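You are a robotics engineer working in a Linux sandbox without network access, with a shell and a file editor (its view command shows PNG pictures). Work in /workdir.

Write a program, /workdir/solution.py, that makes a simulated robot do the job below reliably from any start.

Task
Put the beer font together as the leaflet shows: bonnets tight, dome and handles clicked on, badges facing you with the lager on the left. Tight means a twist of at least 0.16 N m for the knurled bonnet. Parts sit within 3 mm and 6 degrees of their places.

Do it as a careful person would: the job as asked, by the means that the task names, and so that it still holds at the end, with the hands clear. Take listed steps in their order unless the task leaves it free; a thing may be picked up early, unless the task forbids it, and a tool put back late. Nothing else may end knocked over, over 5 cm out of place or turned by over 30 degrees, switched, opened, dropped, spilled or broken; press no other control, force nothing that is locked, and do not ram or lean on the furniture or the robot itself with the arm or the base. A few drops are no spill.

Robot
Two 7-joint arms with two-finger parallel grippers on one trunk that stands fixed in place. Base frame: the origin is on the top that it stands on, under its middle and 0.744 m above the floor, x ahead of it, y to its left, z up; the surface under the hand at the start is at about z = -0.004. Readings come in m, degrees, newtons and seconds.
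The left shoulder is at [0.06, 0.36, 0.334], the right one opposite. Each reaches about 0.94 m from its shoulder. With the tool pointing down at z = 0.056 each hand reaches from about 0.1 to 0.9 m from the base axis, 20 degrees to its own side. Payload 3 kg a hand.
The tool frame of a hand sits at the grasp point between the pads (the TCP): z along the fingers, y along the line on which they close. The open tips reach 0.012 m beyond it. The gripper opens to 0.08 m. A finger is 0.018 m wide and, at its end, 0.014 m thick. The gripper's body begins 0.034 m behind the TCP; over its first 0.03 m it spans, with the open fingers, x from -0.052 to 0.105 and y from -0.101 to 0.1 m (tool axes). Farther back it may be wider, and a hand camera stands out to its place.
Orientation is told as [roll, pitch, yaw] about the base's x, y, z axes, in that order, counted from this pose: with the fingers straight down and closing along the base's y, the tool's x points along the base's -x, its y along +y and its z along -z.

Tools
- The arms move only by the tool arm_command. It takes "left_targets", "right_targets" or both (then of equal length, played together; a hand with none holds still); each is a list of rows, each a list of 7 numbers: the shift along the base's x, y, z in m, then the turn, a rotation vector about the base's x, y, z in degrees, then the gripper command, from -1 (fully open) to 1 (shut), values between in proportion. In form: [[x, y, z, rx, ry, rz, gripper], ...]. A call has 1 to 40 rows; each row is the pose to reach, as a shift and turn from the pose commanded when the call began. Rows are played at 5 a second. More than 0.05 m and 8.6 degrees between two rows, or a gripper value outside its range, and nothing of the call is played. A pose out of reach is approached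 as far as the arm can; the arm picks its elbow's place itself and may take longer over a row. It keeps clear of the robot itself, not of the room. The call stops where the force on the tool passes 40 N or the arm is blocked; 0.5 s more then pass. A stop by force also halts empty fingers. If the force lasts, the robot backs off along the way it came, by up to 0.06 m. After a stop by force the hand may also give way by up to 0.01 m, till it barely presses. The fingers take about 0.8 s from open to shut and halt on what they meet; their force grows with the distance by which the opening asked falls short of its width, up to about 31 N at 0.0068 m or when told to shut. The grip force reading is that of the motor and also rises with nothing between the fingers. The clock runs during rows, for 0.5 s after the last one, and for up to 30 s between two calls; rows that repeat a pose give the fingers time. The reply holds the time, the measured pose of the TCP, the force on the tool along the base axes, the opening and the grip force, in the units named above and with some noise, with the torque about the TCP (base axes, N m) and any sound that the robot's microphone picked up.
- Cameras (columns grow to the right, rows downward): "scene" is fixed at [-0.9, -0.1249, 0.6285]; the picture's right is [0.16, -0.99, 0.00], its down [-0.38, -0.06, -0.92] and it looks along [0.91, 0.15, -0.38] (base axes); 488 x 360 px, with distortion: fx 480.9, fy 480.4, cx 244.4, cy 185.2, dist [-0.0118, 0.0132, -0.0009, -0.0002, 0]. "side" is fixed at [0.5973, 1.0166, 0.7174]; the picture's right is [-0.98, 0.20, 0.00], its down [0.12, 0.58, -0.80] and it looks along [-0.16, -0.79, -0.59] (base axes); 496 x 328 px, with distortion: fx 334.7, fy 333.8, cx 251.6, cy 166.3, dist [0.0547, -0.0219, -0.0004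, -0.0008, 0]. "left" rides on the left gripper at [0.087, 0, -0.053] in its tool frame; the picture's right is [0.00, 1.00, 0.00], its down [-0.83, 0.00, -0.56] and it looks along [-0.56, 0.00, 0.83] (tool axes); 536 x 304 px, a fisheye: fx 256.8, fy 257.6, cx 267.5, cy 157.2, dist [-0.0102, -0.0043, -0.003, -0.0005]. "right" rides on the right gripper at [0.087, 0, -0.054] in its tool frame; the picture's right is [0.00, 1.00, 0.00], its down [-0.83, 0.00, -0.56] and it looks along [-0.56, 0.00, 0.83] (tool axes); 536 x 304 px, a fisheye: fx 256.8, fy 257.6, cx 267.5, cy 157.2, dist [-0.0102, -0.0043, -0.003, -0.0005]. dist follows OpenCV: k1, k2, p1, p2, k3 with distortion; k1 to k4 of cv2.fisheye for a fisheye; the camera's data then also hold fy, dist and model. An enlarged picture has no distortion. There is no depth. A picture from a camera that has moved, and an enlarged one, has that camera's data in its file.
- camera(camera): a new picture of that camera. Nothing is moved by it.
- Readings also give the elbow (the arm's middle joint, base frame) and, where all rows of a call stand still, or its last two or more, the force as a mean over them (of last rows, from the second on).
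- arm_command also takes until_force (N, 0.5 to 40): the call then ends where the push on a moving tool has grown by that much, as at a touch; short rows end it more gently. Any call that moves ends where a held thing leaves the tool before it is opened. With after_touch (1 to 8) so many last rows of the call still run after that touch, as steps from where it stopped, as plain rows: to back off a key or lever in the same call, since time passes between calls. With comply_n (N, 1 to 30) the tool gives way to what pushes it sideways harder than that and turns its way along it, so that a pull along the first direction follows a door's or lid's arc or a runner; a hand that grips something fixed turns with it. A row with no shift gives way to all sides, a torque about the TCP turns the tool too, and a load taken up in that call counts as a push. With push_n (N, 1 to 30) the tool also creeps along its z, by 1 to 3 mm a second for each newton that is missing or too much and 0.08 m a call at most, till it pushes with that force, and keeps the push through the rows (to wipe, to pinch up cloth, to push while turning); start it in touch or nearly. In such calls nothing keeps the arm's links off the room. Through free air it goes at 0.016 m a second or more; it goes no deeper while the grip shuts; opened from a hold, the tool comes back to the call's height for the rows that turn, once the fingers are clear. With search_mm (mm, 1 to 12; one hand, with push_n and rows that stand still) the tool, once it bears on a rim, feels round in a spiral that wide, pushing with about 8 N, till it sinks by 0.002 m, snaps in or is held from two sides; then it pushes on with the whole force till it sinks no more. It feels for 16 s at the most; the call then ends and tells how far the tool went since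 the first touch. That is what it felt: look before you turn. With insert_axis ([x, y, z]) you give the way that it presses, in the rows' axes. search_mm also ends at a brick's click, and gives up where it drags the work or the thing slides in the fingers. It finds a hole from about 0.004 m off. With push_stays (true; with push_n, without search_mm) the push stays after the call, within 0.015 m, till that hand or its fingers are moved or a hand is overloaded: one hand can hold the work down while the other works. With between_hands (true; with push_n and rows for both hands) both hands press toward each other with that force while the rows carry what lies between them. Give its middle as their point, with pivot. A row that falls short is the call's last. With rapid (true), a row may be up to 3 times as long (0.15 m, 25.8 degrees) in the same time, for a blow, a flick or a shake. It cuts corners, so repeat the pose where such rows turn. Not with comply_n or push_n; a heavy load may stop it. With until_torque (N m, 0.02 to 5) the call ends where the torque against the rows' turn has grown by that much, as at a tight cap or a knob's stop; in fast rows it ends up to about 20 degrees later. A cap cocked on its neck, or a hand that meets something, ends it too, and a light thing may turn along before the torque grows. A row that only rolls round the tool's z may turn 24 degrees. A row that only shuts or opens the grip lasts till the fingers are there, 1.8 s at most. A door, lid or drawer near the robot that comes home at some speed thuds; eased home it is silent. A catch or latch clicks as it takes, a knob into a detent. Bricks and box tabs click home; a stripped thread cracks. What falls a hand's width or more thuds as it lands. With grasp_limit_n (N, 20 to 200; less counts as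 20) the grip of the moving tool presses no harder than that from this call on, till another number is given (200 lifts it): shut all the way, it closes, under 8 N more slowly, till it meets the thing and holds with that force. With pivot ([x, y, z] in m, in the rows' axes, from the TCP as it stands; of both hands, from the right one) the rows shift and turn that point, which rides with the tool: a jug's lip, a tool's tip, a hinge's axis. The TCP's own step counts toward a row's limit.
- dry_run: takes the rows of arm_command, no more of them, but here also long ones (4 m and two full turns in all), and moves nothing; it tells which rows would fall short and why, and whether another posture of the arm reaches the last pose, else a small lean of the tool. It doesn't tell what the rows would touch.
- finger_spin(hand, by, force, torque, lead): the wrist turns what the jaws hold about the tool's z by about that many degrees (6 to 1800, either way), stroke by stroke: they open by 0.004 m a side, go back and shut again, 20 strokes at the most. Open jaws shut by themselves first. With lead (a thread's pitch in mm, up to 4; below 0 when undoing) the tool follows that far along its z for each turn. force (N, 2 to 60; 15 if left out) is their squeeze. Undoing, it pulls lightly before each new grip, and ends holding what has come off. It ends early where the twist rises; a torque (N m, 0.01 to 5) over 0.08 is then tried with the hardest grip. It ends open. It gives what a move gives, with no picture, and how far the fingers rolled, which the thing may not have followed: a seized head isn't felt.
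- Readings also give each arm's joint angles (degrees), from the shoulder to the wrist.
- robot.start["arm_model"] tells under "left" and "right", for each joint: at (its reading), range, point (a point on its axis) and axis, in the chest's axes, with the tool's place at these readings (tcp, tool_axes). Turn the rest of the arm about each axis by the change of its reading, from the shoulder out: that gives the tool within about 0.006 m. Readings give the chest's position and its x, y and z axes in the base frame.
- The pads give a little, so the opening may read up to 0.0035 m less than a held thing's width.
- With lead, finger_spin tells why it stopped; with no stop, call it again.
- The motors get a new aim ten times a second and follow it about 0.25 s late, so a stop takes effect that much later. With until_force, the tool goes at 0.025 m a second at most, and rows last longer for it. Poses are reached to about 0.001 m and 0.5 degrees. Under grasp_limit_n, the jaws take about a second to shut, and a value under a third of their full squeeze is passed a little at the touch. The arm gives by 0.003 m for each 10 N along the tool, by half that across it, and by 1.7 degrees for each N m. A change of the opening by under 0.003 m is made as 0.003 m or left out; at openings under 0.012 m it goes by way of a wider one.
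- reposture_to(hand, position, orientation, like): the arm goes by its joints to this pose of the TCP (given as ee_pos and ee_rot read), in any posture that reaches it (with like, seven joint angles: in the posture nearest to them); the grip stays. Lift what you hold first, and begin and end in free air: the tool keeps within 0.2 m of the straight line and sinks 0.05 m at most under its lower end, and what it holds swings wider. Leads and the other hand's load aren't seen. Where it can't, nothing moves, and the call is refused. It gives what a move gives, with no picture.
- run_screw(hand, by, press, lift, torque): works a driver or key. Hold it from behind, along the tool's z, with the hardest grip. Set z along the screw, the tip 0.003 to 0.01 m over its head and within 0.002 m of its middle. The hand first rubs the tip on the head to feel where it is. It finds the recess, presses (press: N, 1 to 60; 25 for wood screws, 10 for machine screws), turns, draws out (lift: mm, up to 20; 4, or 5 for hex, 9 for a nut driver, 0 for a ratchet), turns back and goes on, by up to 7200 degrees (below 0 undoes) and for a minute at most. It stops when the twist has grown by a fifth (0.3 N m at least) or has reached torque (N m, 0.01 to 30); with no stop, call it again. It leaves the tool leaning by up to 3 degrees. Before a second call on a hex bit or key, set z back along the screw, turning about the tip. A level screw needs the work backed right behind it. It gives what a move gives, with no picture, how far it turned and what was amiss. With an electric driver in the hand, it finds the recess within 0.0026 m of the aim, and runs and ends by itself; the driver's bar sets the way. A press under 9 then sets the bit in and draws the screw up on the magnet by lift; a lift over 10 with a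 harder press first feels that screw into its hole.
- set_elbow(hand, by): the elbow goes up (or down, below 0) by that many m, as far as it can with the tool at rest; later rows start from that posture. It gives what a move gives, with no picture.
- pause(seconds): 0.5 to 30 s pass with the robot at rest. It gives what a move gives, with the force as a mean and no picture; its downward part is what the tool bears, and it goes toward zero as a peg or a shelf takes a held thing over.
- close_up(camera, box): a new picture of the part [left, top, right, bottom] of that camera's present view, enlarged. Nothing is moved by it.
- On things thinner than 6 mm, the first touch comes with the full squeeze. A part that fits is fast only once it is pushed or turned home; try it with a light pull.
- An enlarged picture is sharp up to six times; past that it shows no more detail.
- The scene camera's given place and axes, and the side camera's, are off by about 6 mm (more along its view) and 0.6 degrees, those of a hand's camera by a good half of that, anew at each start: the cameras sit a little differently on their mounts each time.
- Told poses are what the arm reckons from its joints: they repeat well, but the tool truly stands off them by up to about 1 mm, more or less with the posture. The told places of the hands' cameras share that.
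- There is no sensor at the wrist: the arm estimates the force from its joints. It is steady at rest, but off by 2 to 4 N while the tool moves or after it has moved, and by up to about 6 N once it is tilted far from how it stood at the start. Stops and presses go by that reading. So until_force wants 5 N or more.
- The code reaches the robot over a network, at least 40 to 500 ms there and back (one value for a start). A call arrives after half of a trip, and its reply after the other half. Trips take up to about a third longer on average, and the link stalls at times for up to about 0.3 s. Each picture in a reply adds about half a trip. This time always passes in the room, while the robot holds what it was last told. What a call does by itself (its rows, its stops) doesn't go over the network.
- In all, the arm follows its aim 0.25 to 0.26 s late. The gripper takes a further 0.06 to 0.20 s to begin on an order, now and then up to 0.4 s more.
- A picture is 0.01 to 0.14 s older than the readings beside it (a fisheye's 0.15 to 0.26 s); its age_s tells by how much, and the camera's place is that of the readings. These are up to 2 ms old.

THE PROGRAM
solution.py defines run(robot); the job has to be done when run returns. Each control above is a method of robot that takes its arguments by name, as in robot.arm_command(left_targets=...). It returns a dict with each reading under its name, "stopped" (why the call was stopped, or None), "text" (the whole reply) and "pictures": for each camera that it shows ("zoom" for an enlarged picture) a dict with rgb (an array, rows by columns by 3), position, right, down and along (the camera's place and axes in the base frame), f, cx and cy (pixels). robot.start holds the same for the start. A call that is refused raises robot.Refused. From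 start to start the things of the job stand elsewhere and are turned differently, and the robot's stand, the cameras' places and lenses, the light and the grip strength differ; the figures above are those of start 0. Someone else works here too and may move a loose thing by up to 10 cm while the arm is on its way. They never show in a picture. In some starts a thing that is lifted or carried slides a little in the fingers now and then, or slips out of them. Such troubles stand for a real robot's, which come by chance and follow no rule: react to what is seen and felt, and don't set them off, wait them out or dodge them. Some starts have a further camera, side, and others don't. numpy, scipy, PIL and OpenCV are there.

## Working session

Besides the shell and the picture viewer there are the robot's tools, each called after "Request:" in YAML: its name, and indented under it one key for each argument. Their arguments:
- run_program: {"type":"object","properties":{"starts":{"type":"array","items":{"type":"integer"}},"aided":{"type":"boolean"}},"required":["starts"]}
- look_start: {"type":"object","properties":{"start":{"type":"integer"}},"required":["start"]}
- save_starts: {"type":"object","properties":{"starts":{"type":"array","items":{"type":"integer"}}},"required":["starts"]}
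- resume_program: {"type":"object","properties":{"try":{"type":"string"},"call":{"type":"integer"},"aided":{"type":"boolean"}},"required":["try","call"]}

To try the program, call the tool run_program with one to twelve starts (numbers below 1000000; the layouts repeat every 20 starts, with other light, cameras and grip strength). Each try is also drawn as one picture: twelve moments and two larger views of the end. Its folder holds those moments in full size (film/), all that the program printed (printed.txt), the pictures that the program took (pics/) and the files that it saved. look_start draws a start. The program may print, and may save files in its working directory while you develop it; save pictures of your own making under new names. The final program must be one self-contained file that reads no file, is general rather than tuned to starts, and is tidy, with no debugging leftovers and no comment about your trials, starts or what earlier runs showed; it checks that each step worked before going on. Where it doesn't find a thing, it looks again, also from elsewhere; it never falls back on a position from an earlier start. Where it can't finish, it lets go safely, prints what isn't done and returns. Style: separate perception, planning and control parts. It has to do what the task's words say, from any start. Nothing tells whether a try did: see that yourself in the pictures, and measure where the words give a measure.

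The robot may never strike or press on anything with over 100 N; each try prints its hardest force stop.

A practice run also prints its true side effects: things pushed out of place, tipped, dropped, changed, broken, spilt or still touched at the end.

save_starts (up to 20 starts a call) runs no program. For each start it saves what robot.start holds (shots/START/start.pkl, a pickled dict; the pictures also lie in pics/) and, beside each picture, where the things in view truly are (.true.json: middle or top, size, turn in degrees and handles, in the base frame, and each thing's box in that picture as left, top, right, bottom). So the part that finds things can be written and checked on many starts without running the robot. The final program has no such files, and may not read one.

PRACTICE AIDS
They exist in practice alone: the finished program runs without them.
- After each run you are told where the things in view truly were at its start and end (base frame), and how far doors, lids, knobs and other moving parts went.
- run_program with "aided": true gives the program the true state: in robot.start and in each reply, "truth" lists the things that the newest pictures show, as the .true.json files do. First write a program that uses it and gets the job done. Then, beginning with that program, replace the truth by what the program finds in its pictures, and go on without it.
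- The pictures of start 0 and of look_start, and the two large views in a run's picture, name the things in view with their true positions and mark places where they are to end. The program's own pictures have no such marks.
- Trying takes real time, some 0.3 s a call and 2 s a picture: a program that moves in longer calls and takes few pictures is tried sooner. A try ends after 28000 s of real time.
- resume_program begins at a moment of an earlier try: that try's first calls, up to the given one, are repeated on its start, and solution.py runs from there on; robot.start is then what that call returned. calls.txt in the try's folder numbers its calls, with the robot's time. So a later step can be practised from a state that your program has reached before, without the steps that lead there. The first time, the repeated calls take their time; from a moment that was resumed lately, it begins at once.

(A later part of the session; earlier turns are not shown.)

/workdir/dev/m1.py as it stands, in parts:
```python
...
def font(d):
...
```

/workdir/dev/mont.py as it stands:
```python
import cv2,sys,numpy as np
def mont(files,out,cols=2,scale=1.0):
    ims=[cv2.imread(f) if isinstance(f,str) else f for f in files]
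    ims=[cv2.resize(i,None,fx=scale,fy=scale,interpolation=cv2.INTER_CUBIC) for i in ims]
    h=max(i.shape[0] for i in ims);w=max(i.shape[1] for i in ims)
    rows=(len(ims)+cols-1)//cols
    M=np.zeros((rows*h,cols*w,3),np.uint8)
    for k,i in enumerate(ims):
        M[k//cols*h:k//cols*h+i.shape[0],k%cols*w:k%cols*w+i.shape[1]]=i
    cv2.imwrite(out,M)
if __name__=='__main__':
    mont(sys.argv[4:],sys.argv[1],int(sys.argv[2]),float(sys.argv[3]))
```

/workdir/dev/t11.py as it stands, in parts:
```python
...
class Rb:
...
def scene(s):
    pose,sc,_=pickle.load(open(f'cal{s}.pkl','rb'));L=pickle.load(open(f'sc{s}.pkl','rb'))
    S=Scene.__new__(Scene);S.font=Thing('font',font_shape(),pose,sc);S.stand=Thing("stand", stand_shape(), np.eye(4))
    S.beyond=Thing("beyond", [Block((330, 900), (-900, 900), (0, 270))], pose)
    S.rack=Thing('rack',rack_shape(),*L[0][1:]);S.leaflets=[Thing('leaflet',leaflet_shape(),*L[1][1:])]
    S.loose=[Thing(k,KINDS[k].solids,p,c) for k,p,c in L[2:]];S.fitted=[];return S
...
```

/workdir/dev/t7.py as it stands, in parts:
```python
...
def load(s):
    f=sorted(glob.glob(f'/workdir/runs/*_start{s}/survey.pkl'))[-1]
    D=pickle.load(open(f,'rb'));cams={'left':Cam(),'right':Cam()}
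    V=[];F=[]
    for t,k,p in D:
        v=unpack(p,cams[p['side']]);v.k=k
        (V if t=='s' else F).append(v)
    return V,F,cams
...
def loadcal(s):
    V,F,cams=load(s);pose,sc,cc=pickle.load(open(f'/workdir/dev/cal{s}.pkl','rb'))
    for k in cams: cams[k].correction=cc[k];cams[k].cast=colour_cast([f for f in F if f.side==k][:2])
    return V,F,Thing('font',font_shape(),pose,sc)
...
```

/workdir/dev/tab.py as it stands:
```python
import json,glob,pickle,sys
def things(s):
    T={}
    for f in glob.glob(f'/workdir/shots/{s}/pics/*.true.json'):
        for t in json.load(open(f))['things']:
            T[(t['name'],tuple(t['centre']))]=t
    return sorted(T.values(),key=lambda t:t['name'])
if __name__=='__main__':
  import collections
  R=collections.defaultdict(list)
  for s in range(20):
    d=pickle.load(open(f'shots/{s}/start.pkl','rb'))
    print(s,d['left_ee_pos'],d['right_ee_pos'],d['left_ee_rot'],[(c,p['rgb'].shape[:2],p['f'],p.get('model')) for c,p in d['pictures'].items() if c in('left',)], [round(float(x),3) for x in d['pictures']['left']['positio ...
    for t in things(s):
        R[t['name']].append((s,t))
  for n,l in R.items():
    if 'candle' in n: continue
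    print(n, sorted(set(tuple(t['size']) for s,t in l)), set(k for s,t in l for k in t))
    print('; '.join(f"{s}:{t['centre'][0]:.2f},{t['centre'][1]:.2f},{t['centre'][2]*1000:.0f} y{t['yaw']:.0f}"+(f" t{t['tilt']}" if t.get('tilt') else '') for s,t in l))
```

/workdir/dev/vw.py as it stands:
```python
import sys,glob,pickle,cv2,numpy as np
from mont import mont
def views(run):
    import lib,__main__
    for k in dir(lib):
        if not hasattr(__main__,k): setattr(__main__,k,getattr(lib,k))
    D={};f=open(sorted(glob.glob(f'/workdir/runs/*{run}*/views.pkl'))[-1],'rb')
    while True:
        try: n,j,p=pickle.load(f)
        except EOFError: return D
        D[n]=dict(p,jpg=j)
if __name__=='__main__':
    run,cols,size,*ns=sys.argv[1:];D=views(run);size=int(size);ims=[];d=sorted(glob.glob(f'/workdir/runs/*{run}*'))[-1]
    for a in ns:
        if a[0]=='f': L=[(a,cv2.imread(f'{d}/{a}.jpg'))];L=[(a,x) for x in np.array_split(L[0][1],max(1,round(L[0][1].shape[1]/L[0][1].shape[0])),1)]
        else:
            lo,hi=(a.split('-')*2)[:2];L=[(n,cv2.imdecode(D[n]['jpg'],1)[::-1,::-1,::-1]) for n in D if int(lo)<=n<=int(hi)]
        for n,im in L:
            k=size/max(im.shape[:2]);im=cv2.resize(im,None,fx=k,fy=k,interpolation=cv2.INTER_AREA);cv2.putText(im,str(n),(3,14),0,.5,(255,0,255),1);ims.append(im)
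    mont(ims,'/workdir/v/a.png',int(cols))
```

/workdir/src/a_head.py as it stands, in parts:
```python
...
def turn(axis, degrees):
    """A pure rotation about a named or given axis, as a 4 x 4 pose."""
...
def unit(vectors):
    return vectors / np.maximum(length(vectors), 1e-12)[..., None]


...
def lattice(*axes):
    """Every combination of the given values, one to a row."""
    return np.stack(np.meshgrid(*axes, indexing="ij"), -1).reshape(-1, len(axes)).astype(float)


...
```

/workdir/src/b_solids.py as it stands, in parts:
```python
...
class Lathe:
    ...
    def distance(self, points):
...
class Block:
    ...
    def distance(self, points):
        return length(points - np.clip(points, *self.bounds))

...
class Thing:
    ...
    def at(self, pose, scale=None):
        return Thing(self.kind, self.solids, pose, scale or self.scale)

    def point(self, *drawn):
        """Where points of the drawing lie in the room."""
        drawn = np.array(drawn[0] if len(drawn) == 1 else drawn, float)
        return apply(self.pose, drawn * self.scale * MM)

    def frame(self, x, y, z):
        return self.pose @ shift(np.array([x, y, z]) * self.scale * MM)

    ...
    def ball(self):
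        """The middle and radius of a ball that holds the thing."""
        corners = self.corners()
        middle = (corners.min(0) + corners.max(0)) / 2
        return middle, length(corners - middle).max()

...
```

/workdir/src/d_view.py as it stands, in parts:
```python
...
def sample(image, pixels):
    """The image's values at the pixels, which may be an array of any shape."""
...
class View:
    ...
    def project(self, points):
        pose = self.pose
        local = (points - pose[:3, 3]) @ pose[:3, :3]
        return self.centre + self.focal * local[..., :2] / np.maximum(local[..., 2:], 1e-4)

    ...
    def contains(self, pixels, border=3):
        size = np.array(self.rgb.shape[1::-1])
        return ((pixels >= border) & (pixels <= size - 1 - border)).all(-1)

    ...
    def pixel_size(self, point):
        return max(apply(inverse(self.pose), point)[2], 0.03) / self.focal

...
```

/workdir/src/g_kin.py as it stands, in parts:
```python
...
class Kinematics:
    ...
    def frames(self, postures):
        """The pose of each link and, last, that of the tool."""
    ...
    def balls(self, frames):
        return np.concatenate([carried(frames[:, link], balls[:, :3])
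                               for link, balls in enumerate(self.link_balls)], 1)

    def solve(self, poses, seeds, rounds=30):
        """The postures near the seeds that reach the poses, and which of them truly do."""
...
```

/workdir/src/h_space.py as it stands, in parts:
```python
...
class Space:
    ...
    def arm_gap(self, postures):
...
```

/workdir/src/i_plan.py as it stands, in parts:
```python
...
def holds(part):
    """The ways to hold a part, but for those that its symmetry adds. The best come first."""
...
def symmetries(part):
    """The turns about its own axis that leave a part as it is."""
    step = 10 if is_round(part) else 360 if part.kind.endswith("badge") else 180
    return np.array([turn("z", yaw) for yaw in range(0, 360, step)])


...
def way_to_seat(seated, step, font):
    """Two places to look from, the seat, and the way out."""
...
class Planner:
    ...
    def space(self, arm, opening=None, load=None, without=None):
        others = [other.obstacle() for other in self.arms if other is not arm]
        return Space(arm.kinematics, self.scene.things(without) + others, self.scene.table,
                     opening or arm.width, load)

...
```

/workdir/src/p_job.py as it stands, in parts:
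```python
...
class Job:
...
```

View /workdir/v/a.png

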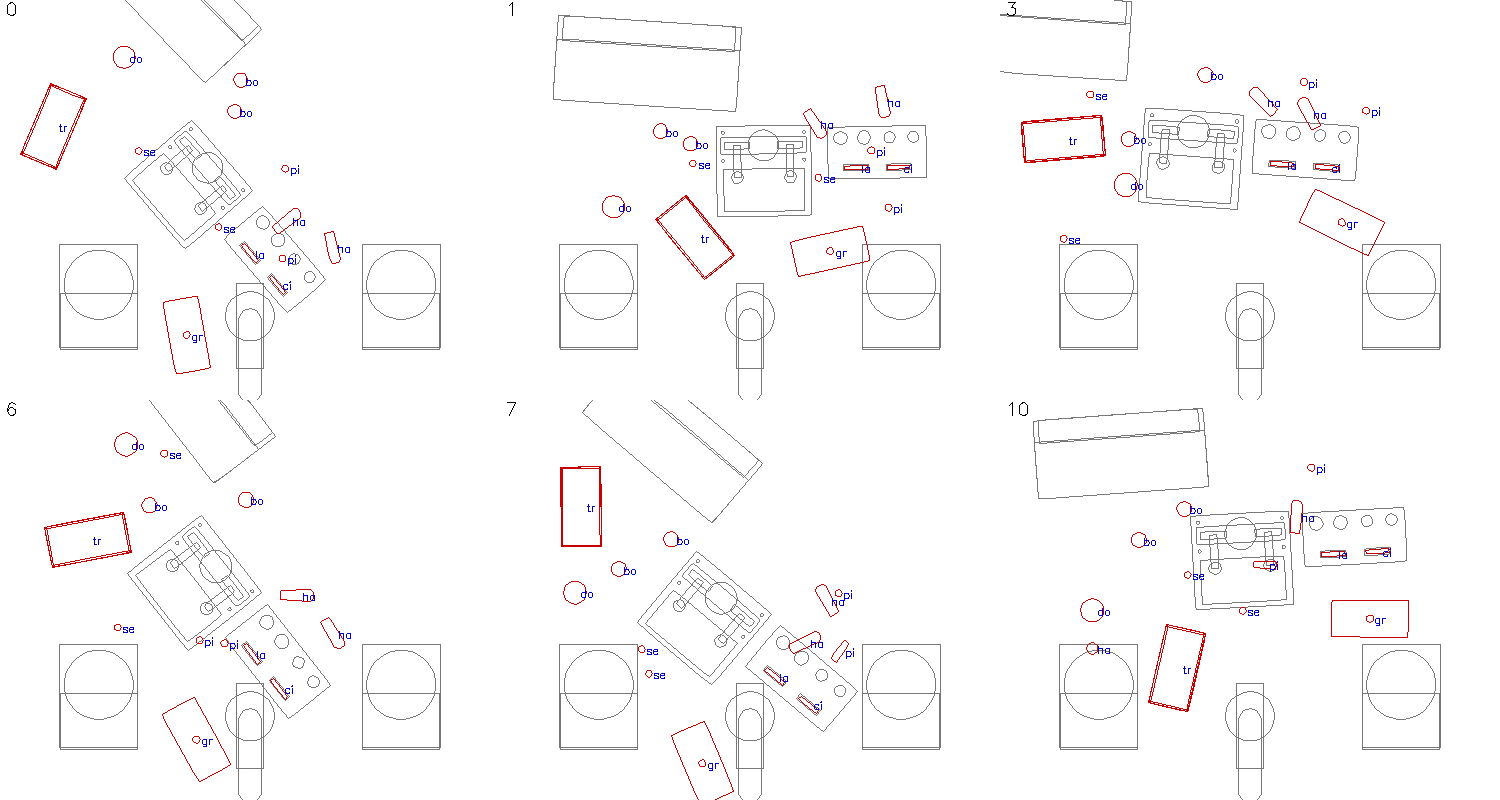

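```bash
cd /workdir/dev; cat > /tmp/a.py <<'E'
import sys;sys.path.insert(0,'/workdir/dev')
from t11 import *
rng=np.random.default_rng(0)
for s in (0,7):
  J=Job(Rb(s));S=J.scene=J.planner.scene=scene(s);st=J.steps[0];p=[p for p in S.loose if p.kind=='tray'][0]
  for arm in J.arms:
    K=arm.kinematics;sp=J.planner.space(arm,.015)
    for h in holds(p)[:2]:
        x=(S.font.frame(*st.seat)@symmetries(p)@h.grip)[1];W=way_to_seat(x,st,S.font);out=[]
        for i in (0,1,2):
            q,ok=K.solve(np.tile(W[i],(300,1,1)),rng.uniform(*K.limits,(300,7)),60);q=q[ok]
            if not len(q): out.append('noIK');continue
            g=sp.arm_gap(q);b=q[g.argmax()];B=K.balls(K.frames(b))[0];m=K.ball_link>=2
            d=min(((o.distance(B[m])-K.radii[m]-.008).min().round(3).item(),getattr(o,'kind','arm')) for o,_,_ in sp.obstacles)
            out.append(f'{len(q)} g{g.max()*1e3:.0f} {d} '+(str(b.round()) if i==2 else ''))
        print(s,arm.side,W[2][:3,3],*out,sep=' | ')
E
python3 /tmp/a.py
```

```text
0 | left | [0.241 0.214 0.024] | 157 g14 (0.019, 'font')  | 54 g9 (0.024, 'font')  | 174 g27 (0.027, 'font') [ -23.   19.   36.  167. -104.   11.  -24.]
0 | left | [0.241 0.214 0.024] | 140 g14 (0.018, 'font')  | 74 g19 (0.019, 'font')  | 158 g25 (0.025, 'font') [ -14.   17.   28.  167. -104.    8. -201.]
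0 | right | [0.241 0.214 0.024] | 132 g4 (0.004, 'arm')  | 144 g12 (0.012, 'font')  | 134 g3 (0.003, 'font') [ -69.  -48.  142.  111.   47.   38. -178.]
0 | right | [0.241 0.214 0.024] | 144 g4 (0.004, 'arm')  | 146 g11 (0.011, 'font')  | 148 g3 (0.003, 'font') [-70. -48. 142. 111.  47.  38.   2.]
7 | left | [0.147 0.169 0.028] | 58 g3 (0.012, 'font')  | 85 g17 (0.017, 'font')  | 137 g20 (0.02, 'font') [ -35.  -21.  131.  171.  107.   16. -141.]
7 | left | [0.147 0.169 0.028] | 80 g3 (0.014, 'font')  | 112 g17 (0.017, 'font')  | 163 g20 (0.02, 'font') [-35. -21. 131. 171. 107.  16.  39.]
7 | right | [0.147 0.169 0.028] | 127 g27 (0.027, 'arm')  | 127 g10 (0.01, 'font')  | 110 g4 (0.004, 'font') [ -62.  -38.  147.  125.   44.   29. -179.]
7 | right | [0.147 0.169 0.028] | 148 g27 (0.027, 'arm')  | 135 g11 (0.011, 'font')  | 146 g4 (0.004, 'font') [-62. -38. 147. 125.  44.  29.   1.]
```

```bash
cd /workdir/dev; cat > /tmp/a.py <<'E'
import sys;sys.path.insert(0,'/workdir/dev')
from t11 import *
from tab import things
H={'tray':24,'grid':20,'seal':9,'piston':50,'bonnet':15,'cap':28}
for s in range(20):
    T=things(s);sc=[t['size'][0]/.18 for t in T if 'tray' in t['name']];o=''
    if s<11:
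        pose,c,_=pickle.load(open(f'cal{s}.pkl','rb'))
        z=[t['centre'][2]*1e3-H[t['name'].split()[-1]]*c/2 for t in T if t['name'].split()[-1] in H and not t.get('tilt')];z=[v for v in z if abs(v-np.median(z))<1]
        o=f's{c:.3f} dz{np.mean(z)-pose[2,3]*1e3:.2f}'
    print(s,len([t for t in T if any(k in t['name'] for k in list(H)+['badge','handle'])]),o,[(t['name'].split()[-1][:4],t['tilt']) for t in T if t.get('tilt',0)>3 and 'leaf' not in t['name']])
E
python3 /tmp/a.py | tr -d "'"
```

```text
0 13 s1.006 dz-0.04 [(hand, 98), (hand, 87)]
1 13 s1.016 dz0.14 [(hand, 87), (hand, 87)]
2 13 s1.076 dz0.46 [(hand, 88), (hand, 98)]
3 13 s1.067 dz-0.28 [(hand, 87), (hand, 97)]
4 13 s0.936 dz0.81 [(hand, 87), (hand, 88)]
5 13 s1.002 dz0.08 [(hand, 87), (hand, 87), (pist, 93), (pist, 94)]
6 13 s1.059 dz-0.40 [(hand, 87), (hand, 87)]
7 13 s1.049 dz0.29 [(hand, 87), (hand, 102), (pist, 94)]
8 13 s0.933 dz0.56 [(hand, 87), (hand, 87)]
9 13 s0.938 dz0.31 [(hand, 87)]
10 13 s1.055 dz1.06 [(hand, 88), (hand, 88), (pist, 93)]
11 13  [(hand, 87), (hand, 88)]
12 13  [(hand, 87), (hand, 87)]
13 13  [(hand, 88), (hand, 87)]
14 13  [(hand, 87), (hand, 78)]
15 13  [(hand, 87), (hand, 87)]
16 13  [(hand, 87), (hand, 87)]
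17 13  [(hand, 87), (hand, 98)]
18 13  [(hand, 87), (hand, 87)]
19 13  [(hand, 98), (hand, 88)]
```

```bash
cd /workdir/dev; cat > /tmp/a.py <<'E'
import sys;sys.path.insert(0,'/workdir/dev')
from t11 import *
ims=[]
for s in (1,3):
  V,F,f=loadcal(s);S=scene(s)
  for b in [t for t in S.loose if 'badge' in t.kind]:
    if b.pose[:3,0]@f.pose[:3,0]<0: b=b.at(b.pose@turn('z',180))
    m=b.ball()[0];W=[v for v in V if v.contains(v.project(m),20)]
    v=max(W,key=lambda v:-unit(v.eye-m)@b.pose[:3,0]/v.pixel_size(m))
    zs=np.arange(60,-0.1,-.25);ys=np.arange(30,-30,-.25)
    P=b.point(lattice(zs,ys,[-4])[:,::-1]).reshape(len(zs),len(ys),3);ims.append(sample(v.rgb,v.project(P))[...,::-1])
from vw import views
D=views('013_')
for n in D:
    if 178<n<214: ims.append(cv2.resize(cv2.imdecode(D[n]['jpg'],1)[::-1,::-1,::-1],(240,240),interpolation=cv2.INTER_AREA))
mont(ims,'../v/a.png',6)
E
python3 /tmp/a.py
```

```text
(no output)
```

View /workdir/v/a.png

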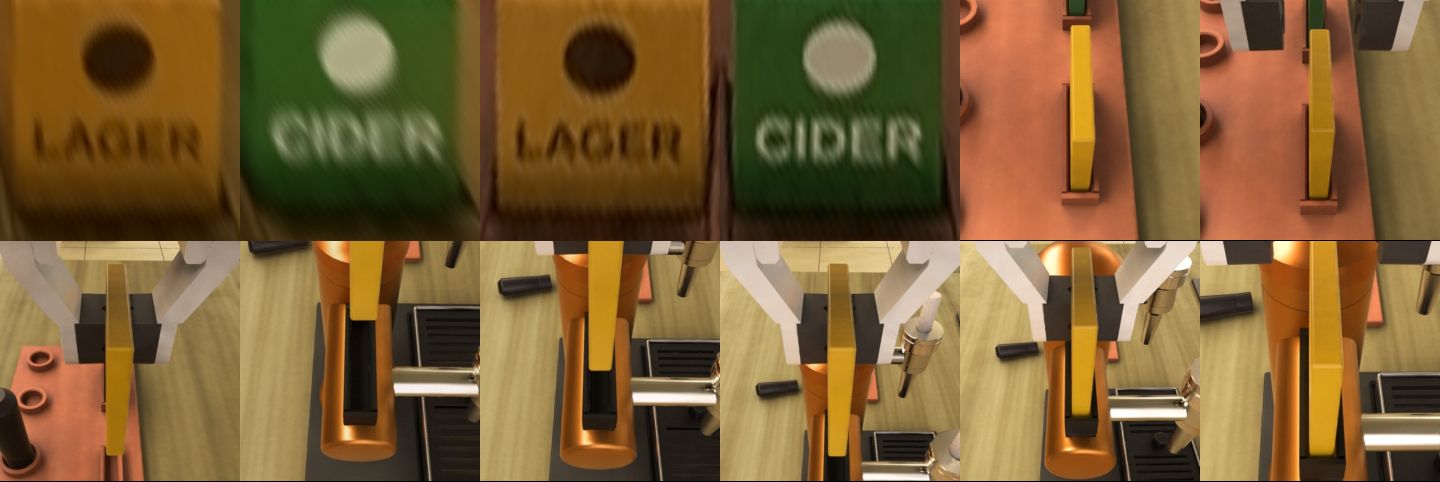

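```bash
cd /workdir/dev; python3 vw.py 011_ 4 260 f1 2-4
```

```text
(no output)
```

View /workdir/v/a.png

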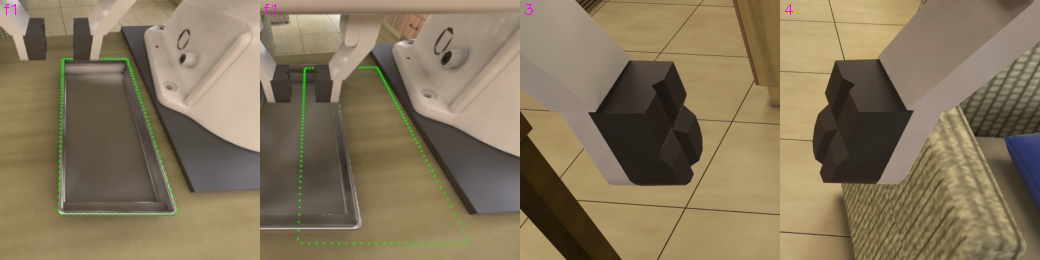

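```bash
cd /workdir && wc -l src/*.py dev/*.py && cat src/a_head.py src/b_solids.py
```

```text
    96 src/a_head.py
   210 src/b_solids.py
   151 src/c_parts.py
   166 src/d_view.py
   144 src/e_fit.py
   206 src/f_find.py
   100 src/g_kin.py
   179 src/h_space.py
   195 src/i_plan.py
   149 src/m_control.py
   214 src/p_job.py
    56 dev/base.py
    12 dev/cv.py
   104 dev/dbg.py
    15 dev/e1.py
    17 dev/e2.py
    37 dev/e3.py
    53 dev/e4.py
    19 dev/e5.py
    33 dev/lib.py
    69 dev/m1.py
    24 dev/m2.py
    32 dev/m3.py
    23 dev/m4.py
    17 dev/m5.py
    12 dev/map.py
    12 dev/mont.py
    11 dev/st.py
    21 dev/t10.py
    24 dev/t11.py
     6 dev/t2.py
    33 dev/t3.py
    22 dev/t4.py
    17 dev/t5.py
    13 dev/t6.py
    30 dev/t7.py
     6 dev/t8.py
    20 dev/t9.py
    19 dev/tab.py
     8 dev/tr.py
    20 dev/vw.py
    33 dev/why.py
    16 dev/x1.py
    24 dev/x2.py
    16 dev/xb.py
  2684 total
"""Assembles the beer font in the order of its leaflet.

The file has five parts: geometry, shapes, perception, planning and control, then the job.
Lengths are in metres and angles in degrees, but for the shapes, which are drawn in millimetres.
"""
import itertools
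import math
from typing import NamedTuple

import cv2
import numpy as np
from scipy.linalg import block_diag
from scipy.sparse.csgraph import dijkstra
from scipy.spatial.distance import cdist
from scipy.spatial.transform import Rotation

MM = 0.001
UP = np.array([0.0, 0.0, 1.0])
DOWNWARD = np.diag([-1.0, 1, -1, 1])


# ======================================================================================
# Geometry
# ======================================================================================

def shift(x, y=None, z=None):
    """A pure translation, as a 4 x 4 pose."""
    pose = np.eye(4)
    pose[:3, 3] = x if y is None else (x, y, z)
    return pose


def turn(axis, degrees):
    """A pure rotation about a named or given axis, as a 4 x 4 pose."""
    if isinstance(axis, str):
        axis = np.eye(3)["xyz".index(axis)]
    pose = np.eye(4)
    pose[:3, :3] = cv2.Rodrigues(unit(np.asarray(axis, float)) * math.radians(degrees))[0]
    return pose


def inverse(pose):
    result = np.eye(4)
    result[:3, :3] = pose[:3, :3].T
    result[:3, 3] = -pose[:3, :3].T @ pose[:3, 3]
    return result


def apply(pose, points):
    return np.asarray(points, float) @ pose[:3, :3].T + pose[:3, 3]


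def length(vectors):
    return np.linalg.norm(vectors, axis=-1)


def unit(vectors):
    return vectors / np.maximum(length(vectors), 1e-12)[..., None]


def nudged(pose, step):
    """The pose shifted by step[:3] and turned about its own origin by step[3:6] (radians)."""
    result = pose.copy()
    result[:3, :3] = cv2.Rodrigues(np.array(step[3:6], float))[0] @ pose[:3, :3]
    result[:3, 3] += step[:3]
    return result


def difference(start, end):
    """The step for which nudged(start, step) is end."""
    spin = Rotation.from_matrix(end[:3, :3] @ start[:3, :3].T).as_rotvec()
    return np.concatenate([end[:3, 3] - start[:3, 3], spin])


def angle_between(a, b):
    return math.degrees(math.acos(np.clip(unit(a) @ unit(b), -1, 1)))


def heading(vector):
    return math.degrees(math.atan2(vector[1], vector[0]))


def wrapped(degrees):
    return (degrees + 180) % 360 - 180


def lattice(*axes):
    """Every combination of the given values, one to a row."""
    return np.stack(np.meshgrid(*axes, indexing="ij"), -1).reshape(-1, len(axes)).astype(float)


def span(reach, step):
    """Evenly spaced values from -reach to reach, zero among them."""
    count = int(round(reach / step))
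    return np.arange(-count, count + 1) * step


# ======================================================================================
# Shapes
# ======================================================================================

def line_points(a, b, spacing):
    """Points along a straight edge, with the edge's direction at each."""
    count = int(round(length(b - a) / spacing))
    points = a + ((np.arange(count) + 0.5) / max(count, 1))[:, None] * (b - a)
    return points, np.tile(unit(b - a), (count, 1))


class Lathe:
    """A body of revolution about z, from (radius, height) pairs. Rings are visible creases."""

    def __init__(self, profile, rings=(), pose=None, outlined=True):
        self.profile = np.array(profile, float)
        self.rings = rings
        self.pose = np.eye(4) if pose is None else pose
        self.into = inverse(self.pose)
        self.outlined = outlined
        self.cones = [(*a, *b) for a, b in zip(self.profile, self.profile[1:]) if b[1] > a[1]]

    @staticmethod
    def circle(radius, height, spacing):
        angles = np.linspace(0, 2 * math.pi, max(12, int(2 * math.pi * radius / spacing)), False)
        outward = np.stack([np.cos(angles), np.sin(angles), 0 * angles], 1)
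        return outward * radius + height * UP, np.cross(UP, outward), outward

    def edges(self, eye, spacing):
        """Yields the points and directions of the edges that may show from the eye."""
        for radius, height in self.rings:
            yield self.circle(radius, height, spacing)[:2]
        if not self.outlined:
            return
        closed = np.vstack([[0, self.profile[0, 1]], self.profile, [0, self.profile[-1, 1]]])
        for before, corner, after in zip(closed, closed[1:], closed[2:]):
            if corner[0] > 0 and tuple(corner) not in self.rings:
                points, along, outward = self.circle(*corner, spacing)
                faces = [((outward * side[1] - UP * side[0]) * (eye - points)).sum(1) > 0
                         for side in (corner - before, after - corner)]
                yield points[faces[0] != faces[1]], along[faces[0] != faces[1]]
        for r0, z0, r1, z1 in self.cones:
            cosine = (r0 + (r1 - r0) * (eye[2] - z0) / (z1 - z0)) / max(length(eye[:2]), 1e-6)
            for sign in (-1, 1) if abs(cosine) < 1 else ():
                angle = math.atan2(eye[1], eye[0]) + sign * math.acos(cosine)
                outward = np.array([math.cos(angle), math.sin(angle), 0])
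                yield line_points(outward * r0 + UP * z0, outward * r1 + UP * z1, spacing)

    def hides(self, points, eye, skin):
        """Which points have this body, grown by skin, between them and the eye."""
        hidden = np.zeros(len(points), bool)
        ray = eye - points
        rise = np.where(np.abs(ray[:, 2]) < 1e-9, 1e-9, ray[:, 2])
        for r0, z0, r1, z1 in self.cones:
            ends = (np.array([[z0 - skin], [z1 + skin]]) - points[:, 2]) / rise
            first, last = np.maximum(ends.min(0), 0), np.minimum(ends.max(0), 1)
            slope = (r1 - r0) / (z1 - z0)
            radius, growth = r0 + skin + slope * (points[:, 2] - z0), slope * rise
            a = (ray[:, :2] ** 2).sum(1) - growth ** 2
            b = (ray[:, :2] * points[:, :2]).sum(1) - radius * growth
            c = (points[:, :2] ** 2).sum(1) - radius ** 2
            for t in (first, last, np.clip(-b / np.maximum(a, 1e-9), first, last)):
                hidden |= (first < last) & (a * t * t + 2 * b * t + c < 0)
        return hidden

    def distance(self, points):
        radius, height = length(points[:, :2]), points[:, 2]
        nearest = np.full(len(points), np.inf)
        for r0, z0, r1, z1 in self.cones:
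            level = np.clip(height, z0, z1)
            aside = np.maximum(radius - r0 - (r1 - r0) * (level - z0) / (z1 - z0), 0)
            nearest = np.minimum(nearest, np.hypot(aside, height - level))
        return nearest

    def corners(self):
        radius = self.profile[:, 0].max()
        return lattice((-radius, radius), (-radius, radius), self.profile[[0, -1], 1])

    def surface(self, spacing):
        levels = [np.linspace((r0, z0), (r1, z1), int((z1 - z0) / spacing) + 2)
                  for r0, z0, r1, z1 in self.cones]
        return np.vstack([self.circle(*level, spacing)[0]
                          for level in np.unique(np.vstack(levels), axis=0)])


class Block:
    """A box between two values on each axis. With rim, the edges of its top always show."""

    def __init__(self, xs, ys, zs, rim=False, pose=None, outlined=True):
        self.bounds = np.sort(np.array([xs, ys, zs], float), 1).T
        self.rim = rim
        self.pose = np.eye(4) if pose is None else pose
        self.into = inverse(self.pose)
        self.outlined = outlined

    def edges(self, eye, spacing):
        facing = np.array([eye < self.bounds[0], eye > self.bounds[1]])
        for (along, u, v), i, j in itertools.product(((0, 1, 2), (1, 0, 2), (2, 0, 1)),
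                                                     (0, 1), (0, 1)):
            on_rim = self.rim and along != 2 and j == 1
            if on_rim or (self.outlined and facing[i, u] != facing[j, v]):
                ends = self.bounds.copy()
                ends[:, u], ends[:, v] = self.bounds[i, u], self.bounds[j, v]
                yield line_points(ends[0], ends[1], spacing)

    def hides(self, points, eye, skin):
        ray = eye - points
        grown = self.bounds + np.array([[-skin], [skin]])
        ends = (grown[:, None] - points) / np.where(np.abs(ray) < 1e-9, 1e-9, ray)
        return np.maximum(ends.min(0).max(1), 0) < np.minimum(ends.max(0).min(1), 1)

    def distance(self, points):
        return length(points - np.clip(points, *self.bounds))

    def corners(self):
        return lattice(*self.bounds.T)

    def surface(self, spacing):
        points = lattice(*(np.linspace(a, b, int((b - a) / spacing) + 2) for a, b in self.bounds.T))
        return points[(points[:, None] == self.bounds).any((1, 2))]


class Lines:
    """Straight edges that show on a body, each given by its two ends. They take up no room."""

    def __init__(self, ends):
        self.ends = np.array(ends, float)
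        self.pose = self.into = np.eye(4)

    def edges(self, eye, spacing):
        return [line_points(a, b, spacing) for a, b in self.ends]

    def hides(self, points, eye, skin):
        return np.zeros(len(points), bool)

    def distance(self, points):
        return np.full(len(points), np.inf)

    def corners(self):
        return self.ends.reshape(-1, 3)

    def surface(self, spacing):
        return self.corners()


class Thing:
    """A list of solids at a pose in the room and at some scale."""

    def __init__(self, kind, solids, pose, scale=1.0):
        self.kind, self.solids, self.pose, self.scale = kind, solids, pose, scale

    @property
    def origin(self):
        return self.pose[:3, 3]

    @property
    def axis(self):
        return self.pose[:3, 2]

    def at(self, pose, scale=None):
        return Thing(self.kind, self.solids, pose, scale or self.scale)

    def point(self, *drawn):
        """Where points of the drawing lie in the room."""
        drawn = np.array(drawn[0] if len(drawn) == 1 else drawn, float)
        return apply(self.pose, drawn * self.scale * MM)

    def frame(self, x, y, z):
        return self.pose @ shift(np.array([x, y, z]) * self.scale * MM)

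    def drawn(self, points):
        """Where points of the room lie in the drawing."""
        return apply(inverse(self.pose), points) / (self.scale * MM)

    def corners(self):
        return self.point(np.vstack([apply(s.pose, s.corners()) for s in self.solids]))

    def surface(self, spacing):
        return self.point(np.vstack([apply(s.pose, s.surface(spacing / MM)) for s in self.solids]))

    def ball(self):
        """The middle and radius of a ball that holds the thing."""
        corners = self.corners()
        middle = (corners.min(0) + corners.max(0)) / 2
        return middle, length(corners - middle).max()

    def distance(self, points):
        drawn = self.drawn(points)
        return np.min([s.distance(apply(s.into, drawn)) for s in self.solids],
                      0) * self.scale * MM

    def hides(self, points, eye, skin=-0.1):
        drawn, eye = self.drawn(points), self.drawn(eye)
        return np.any([s.hides(apply(s.into, drawn), apply(s.into, eye), skin)
                       for s in self.solids], 0)

    def outline(self, eye, spacing, others=()):
        """The points and directions of the edges that show from the eye."""
        points, along = [np.zeros((0, 3))], [np.zeros((0, 3))]
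        for solid in self.solids:
            for edge in solid.edges(apply(solid.into, self.drawn(eye)), spacing / MM):
                points.append(self.point(apply(solid.pose, edge[0])))
                along.append(edge[1] @ (self.pose @ solid.pose)[:3, :3].T)
        points, along = np.vstack(points), np.vstack(along)
        hidden = self.hides(points, eye)
        for other in others:
            hidden |= other.hides(points, eye, skin=0.5)
        return points[~hidden], along[~hidden]
```

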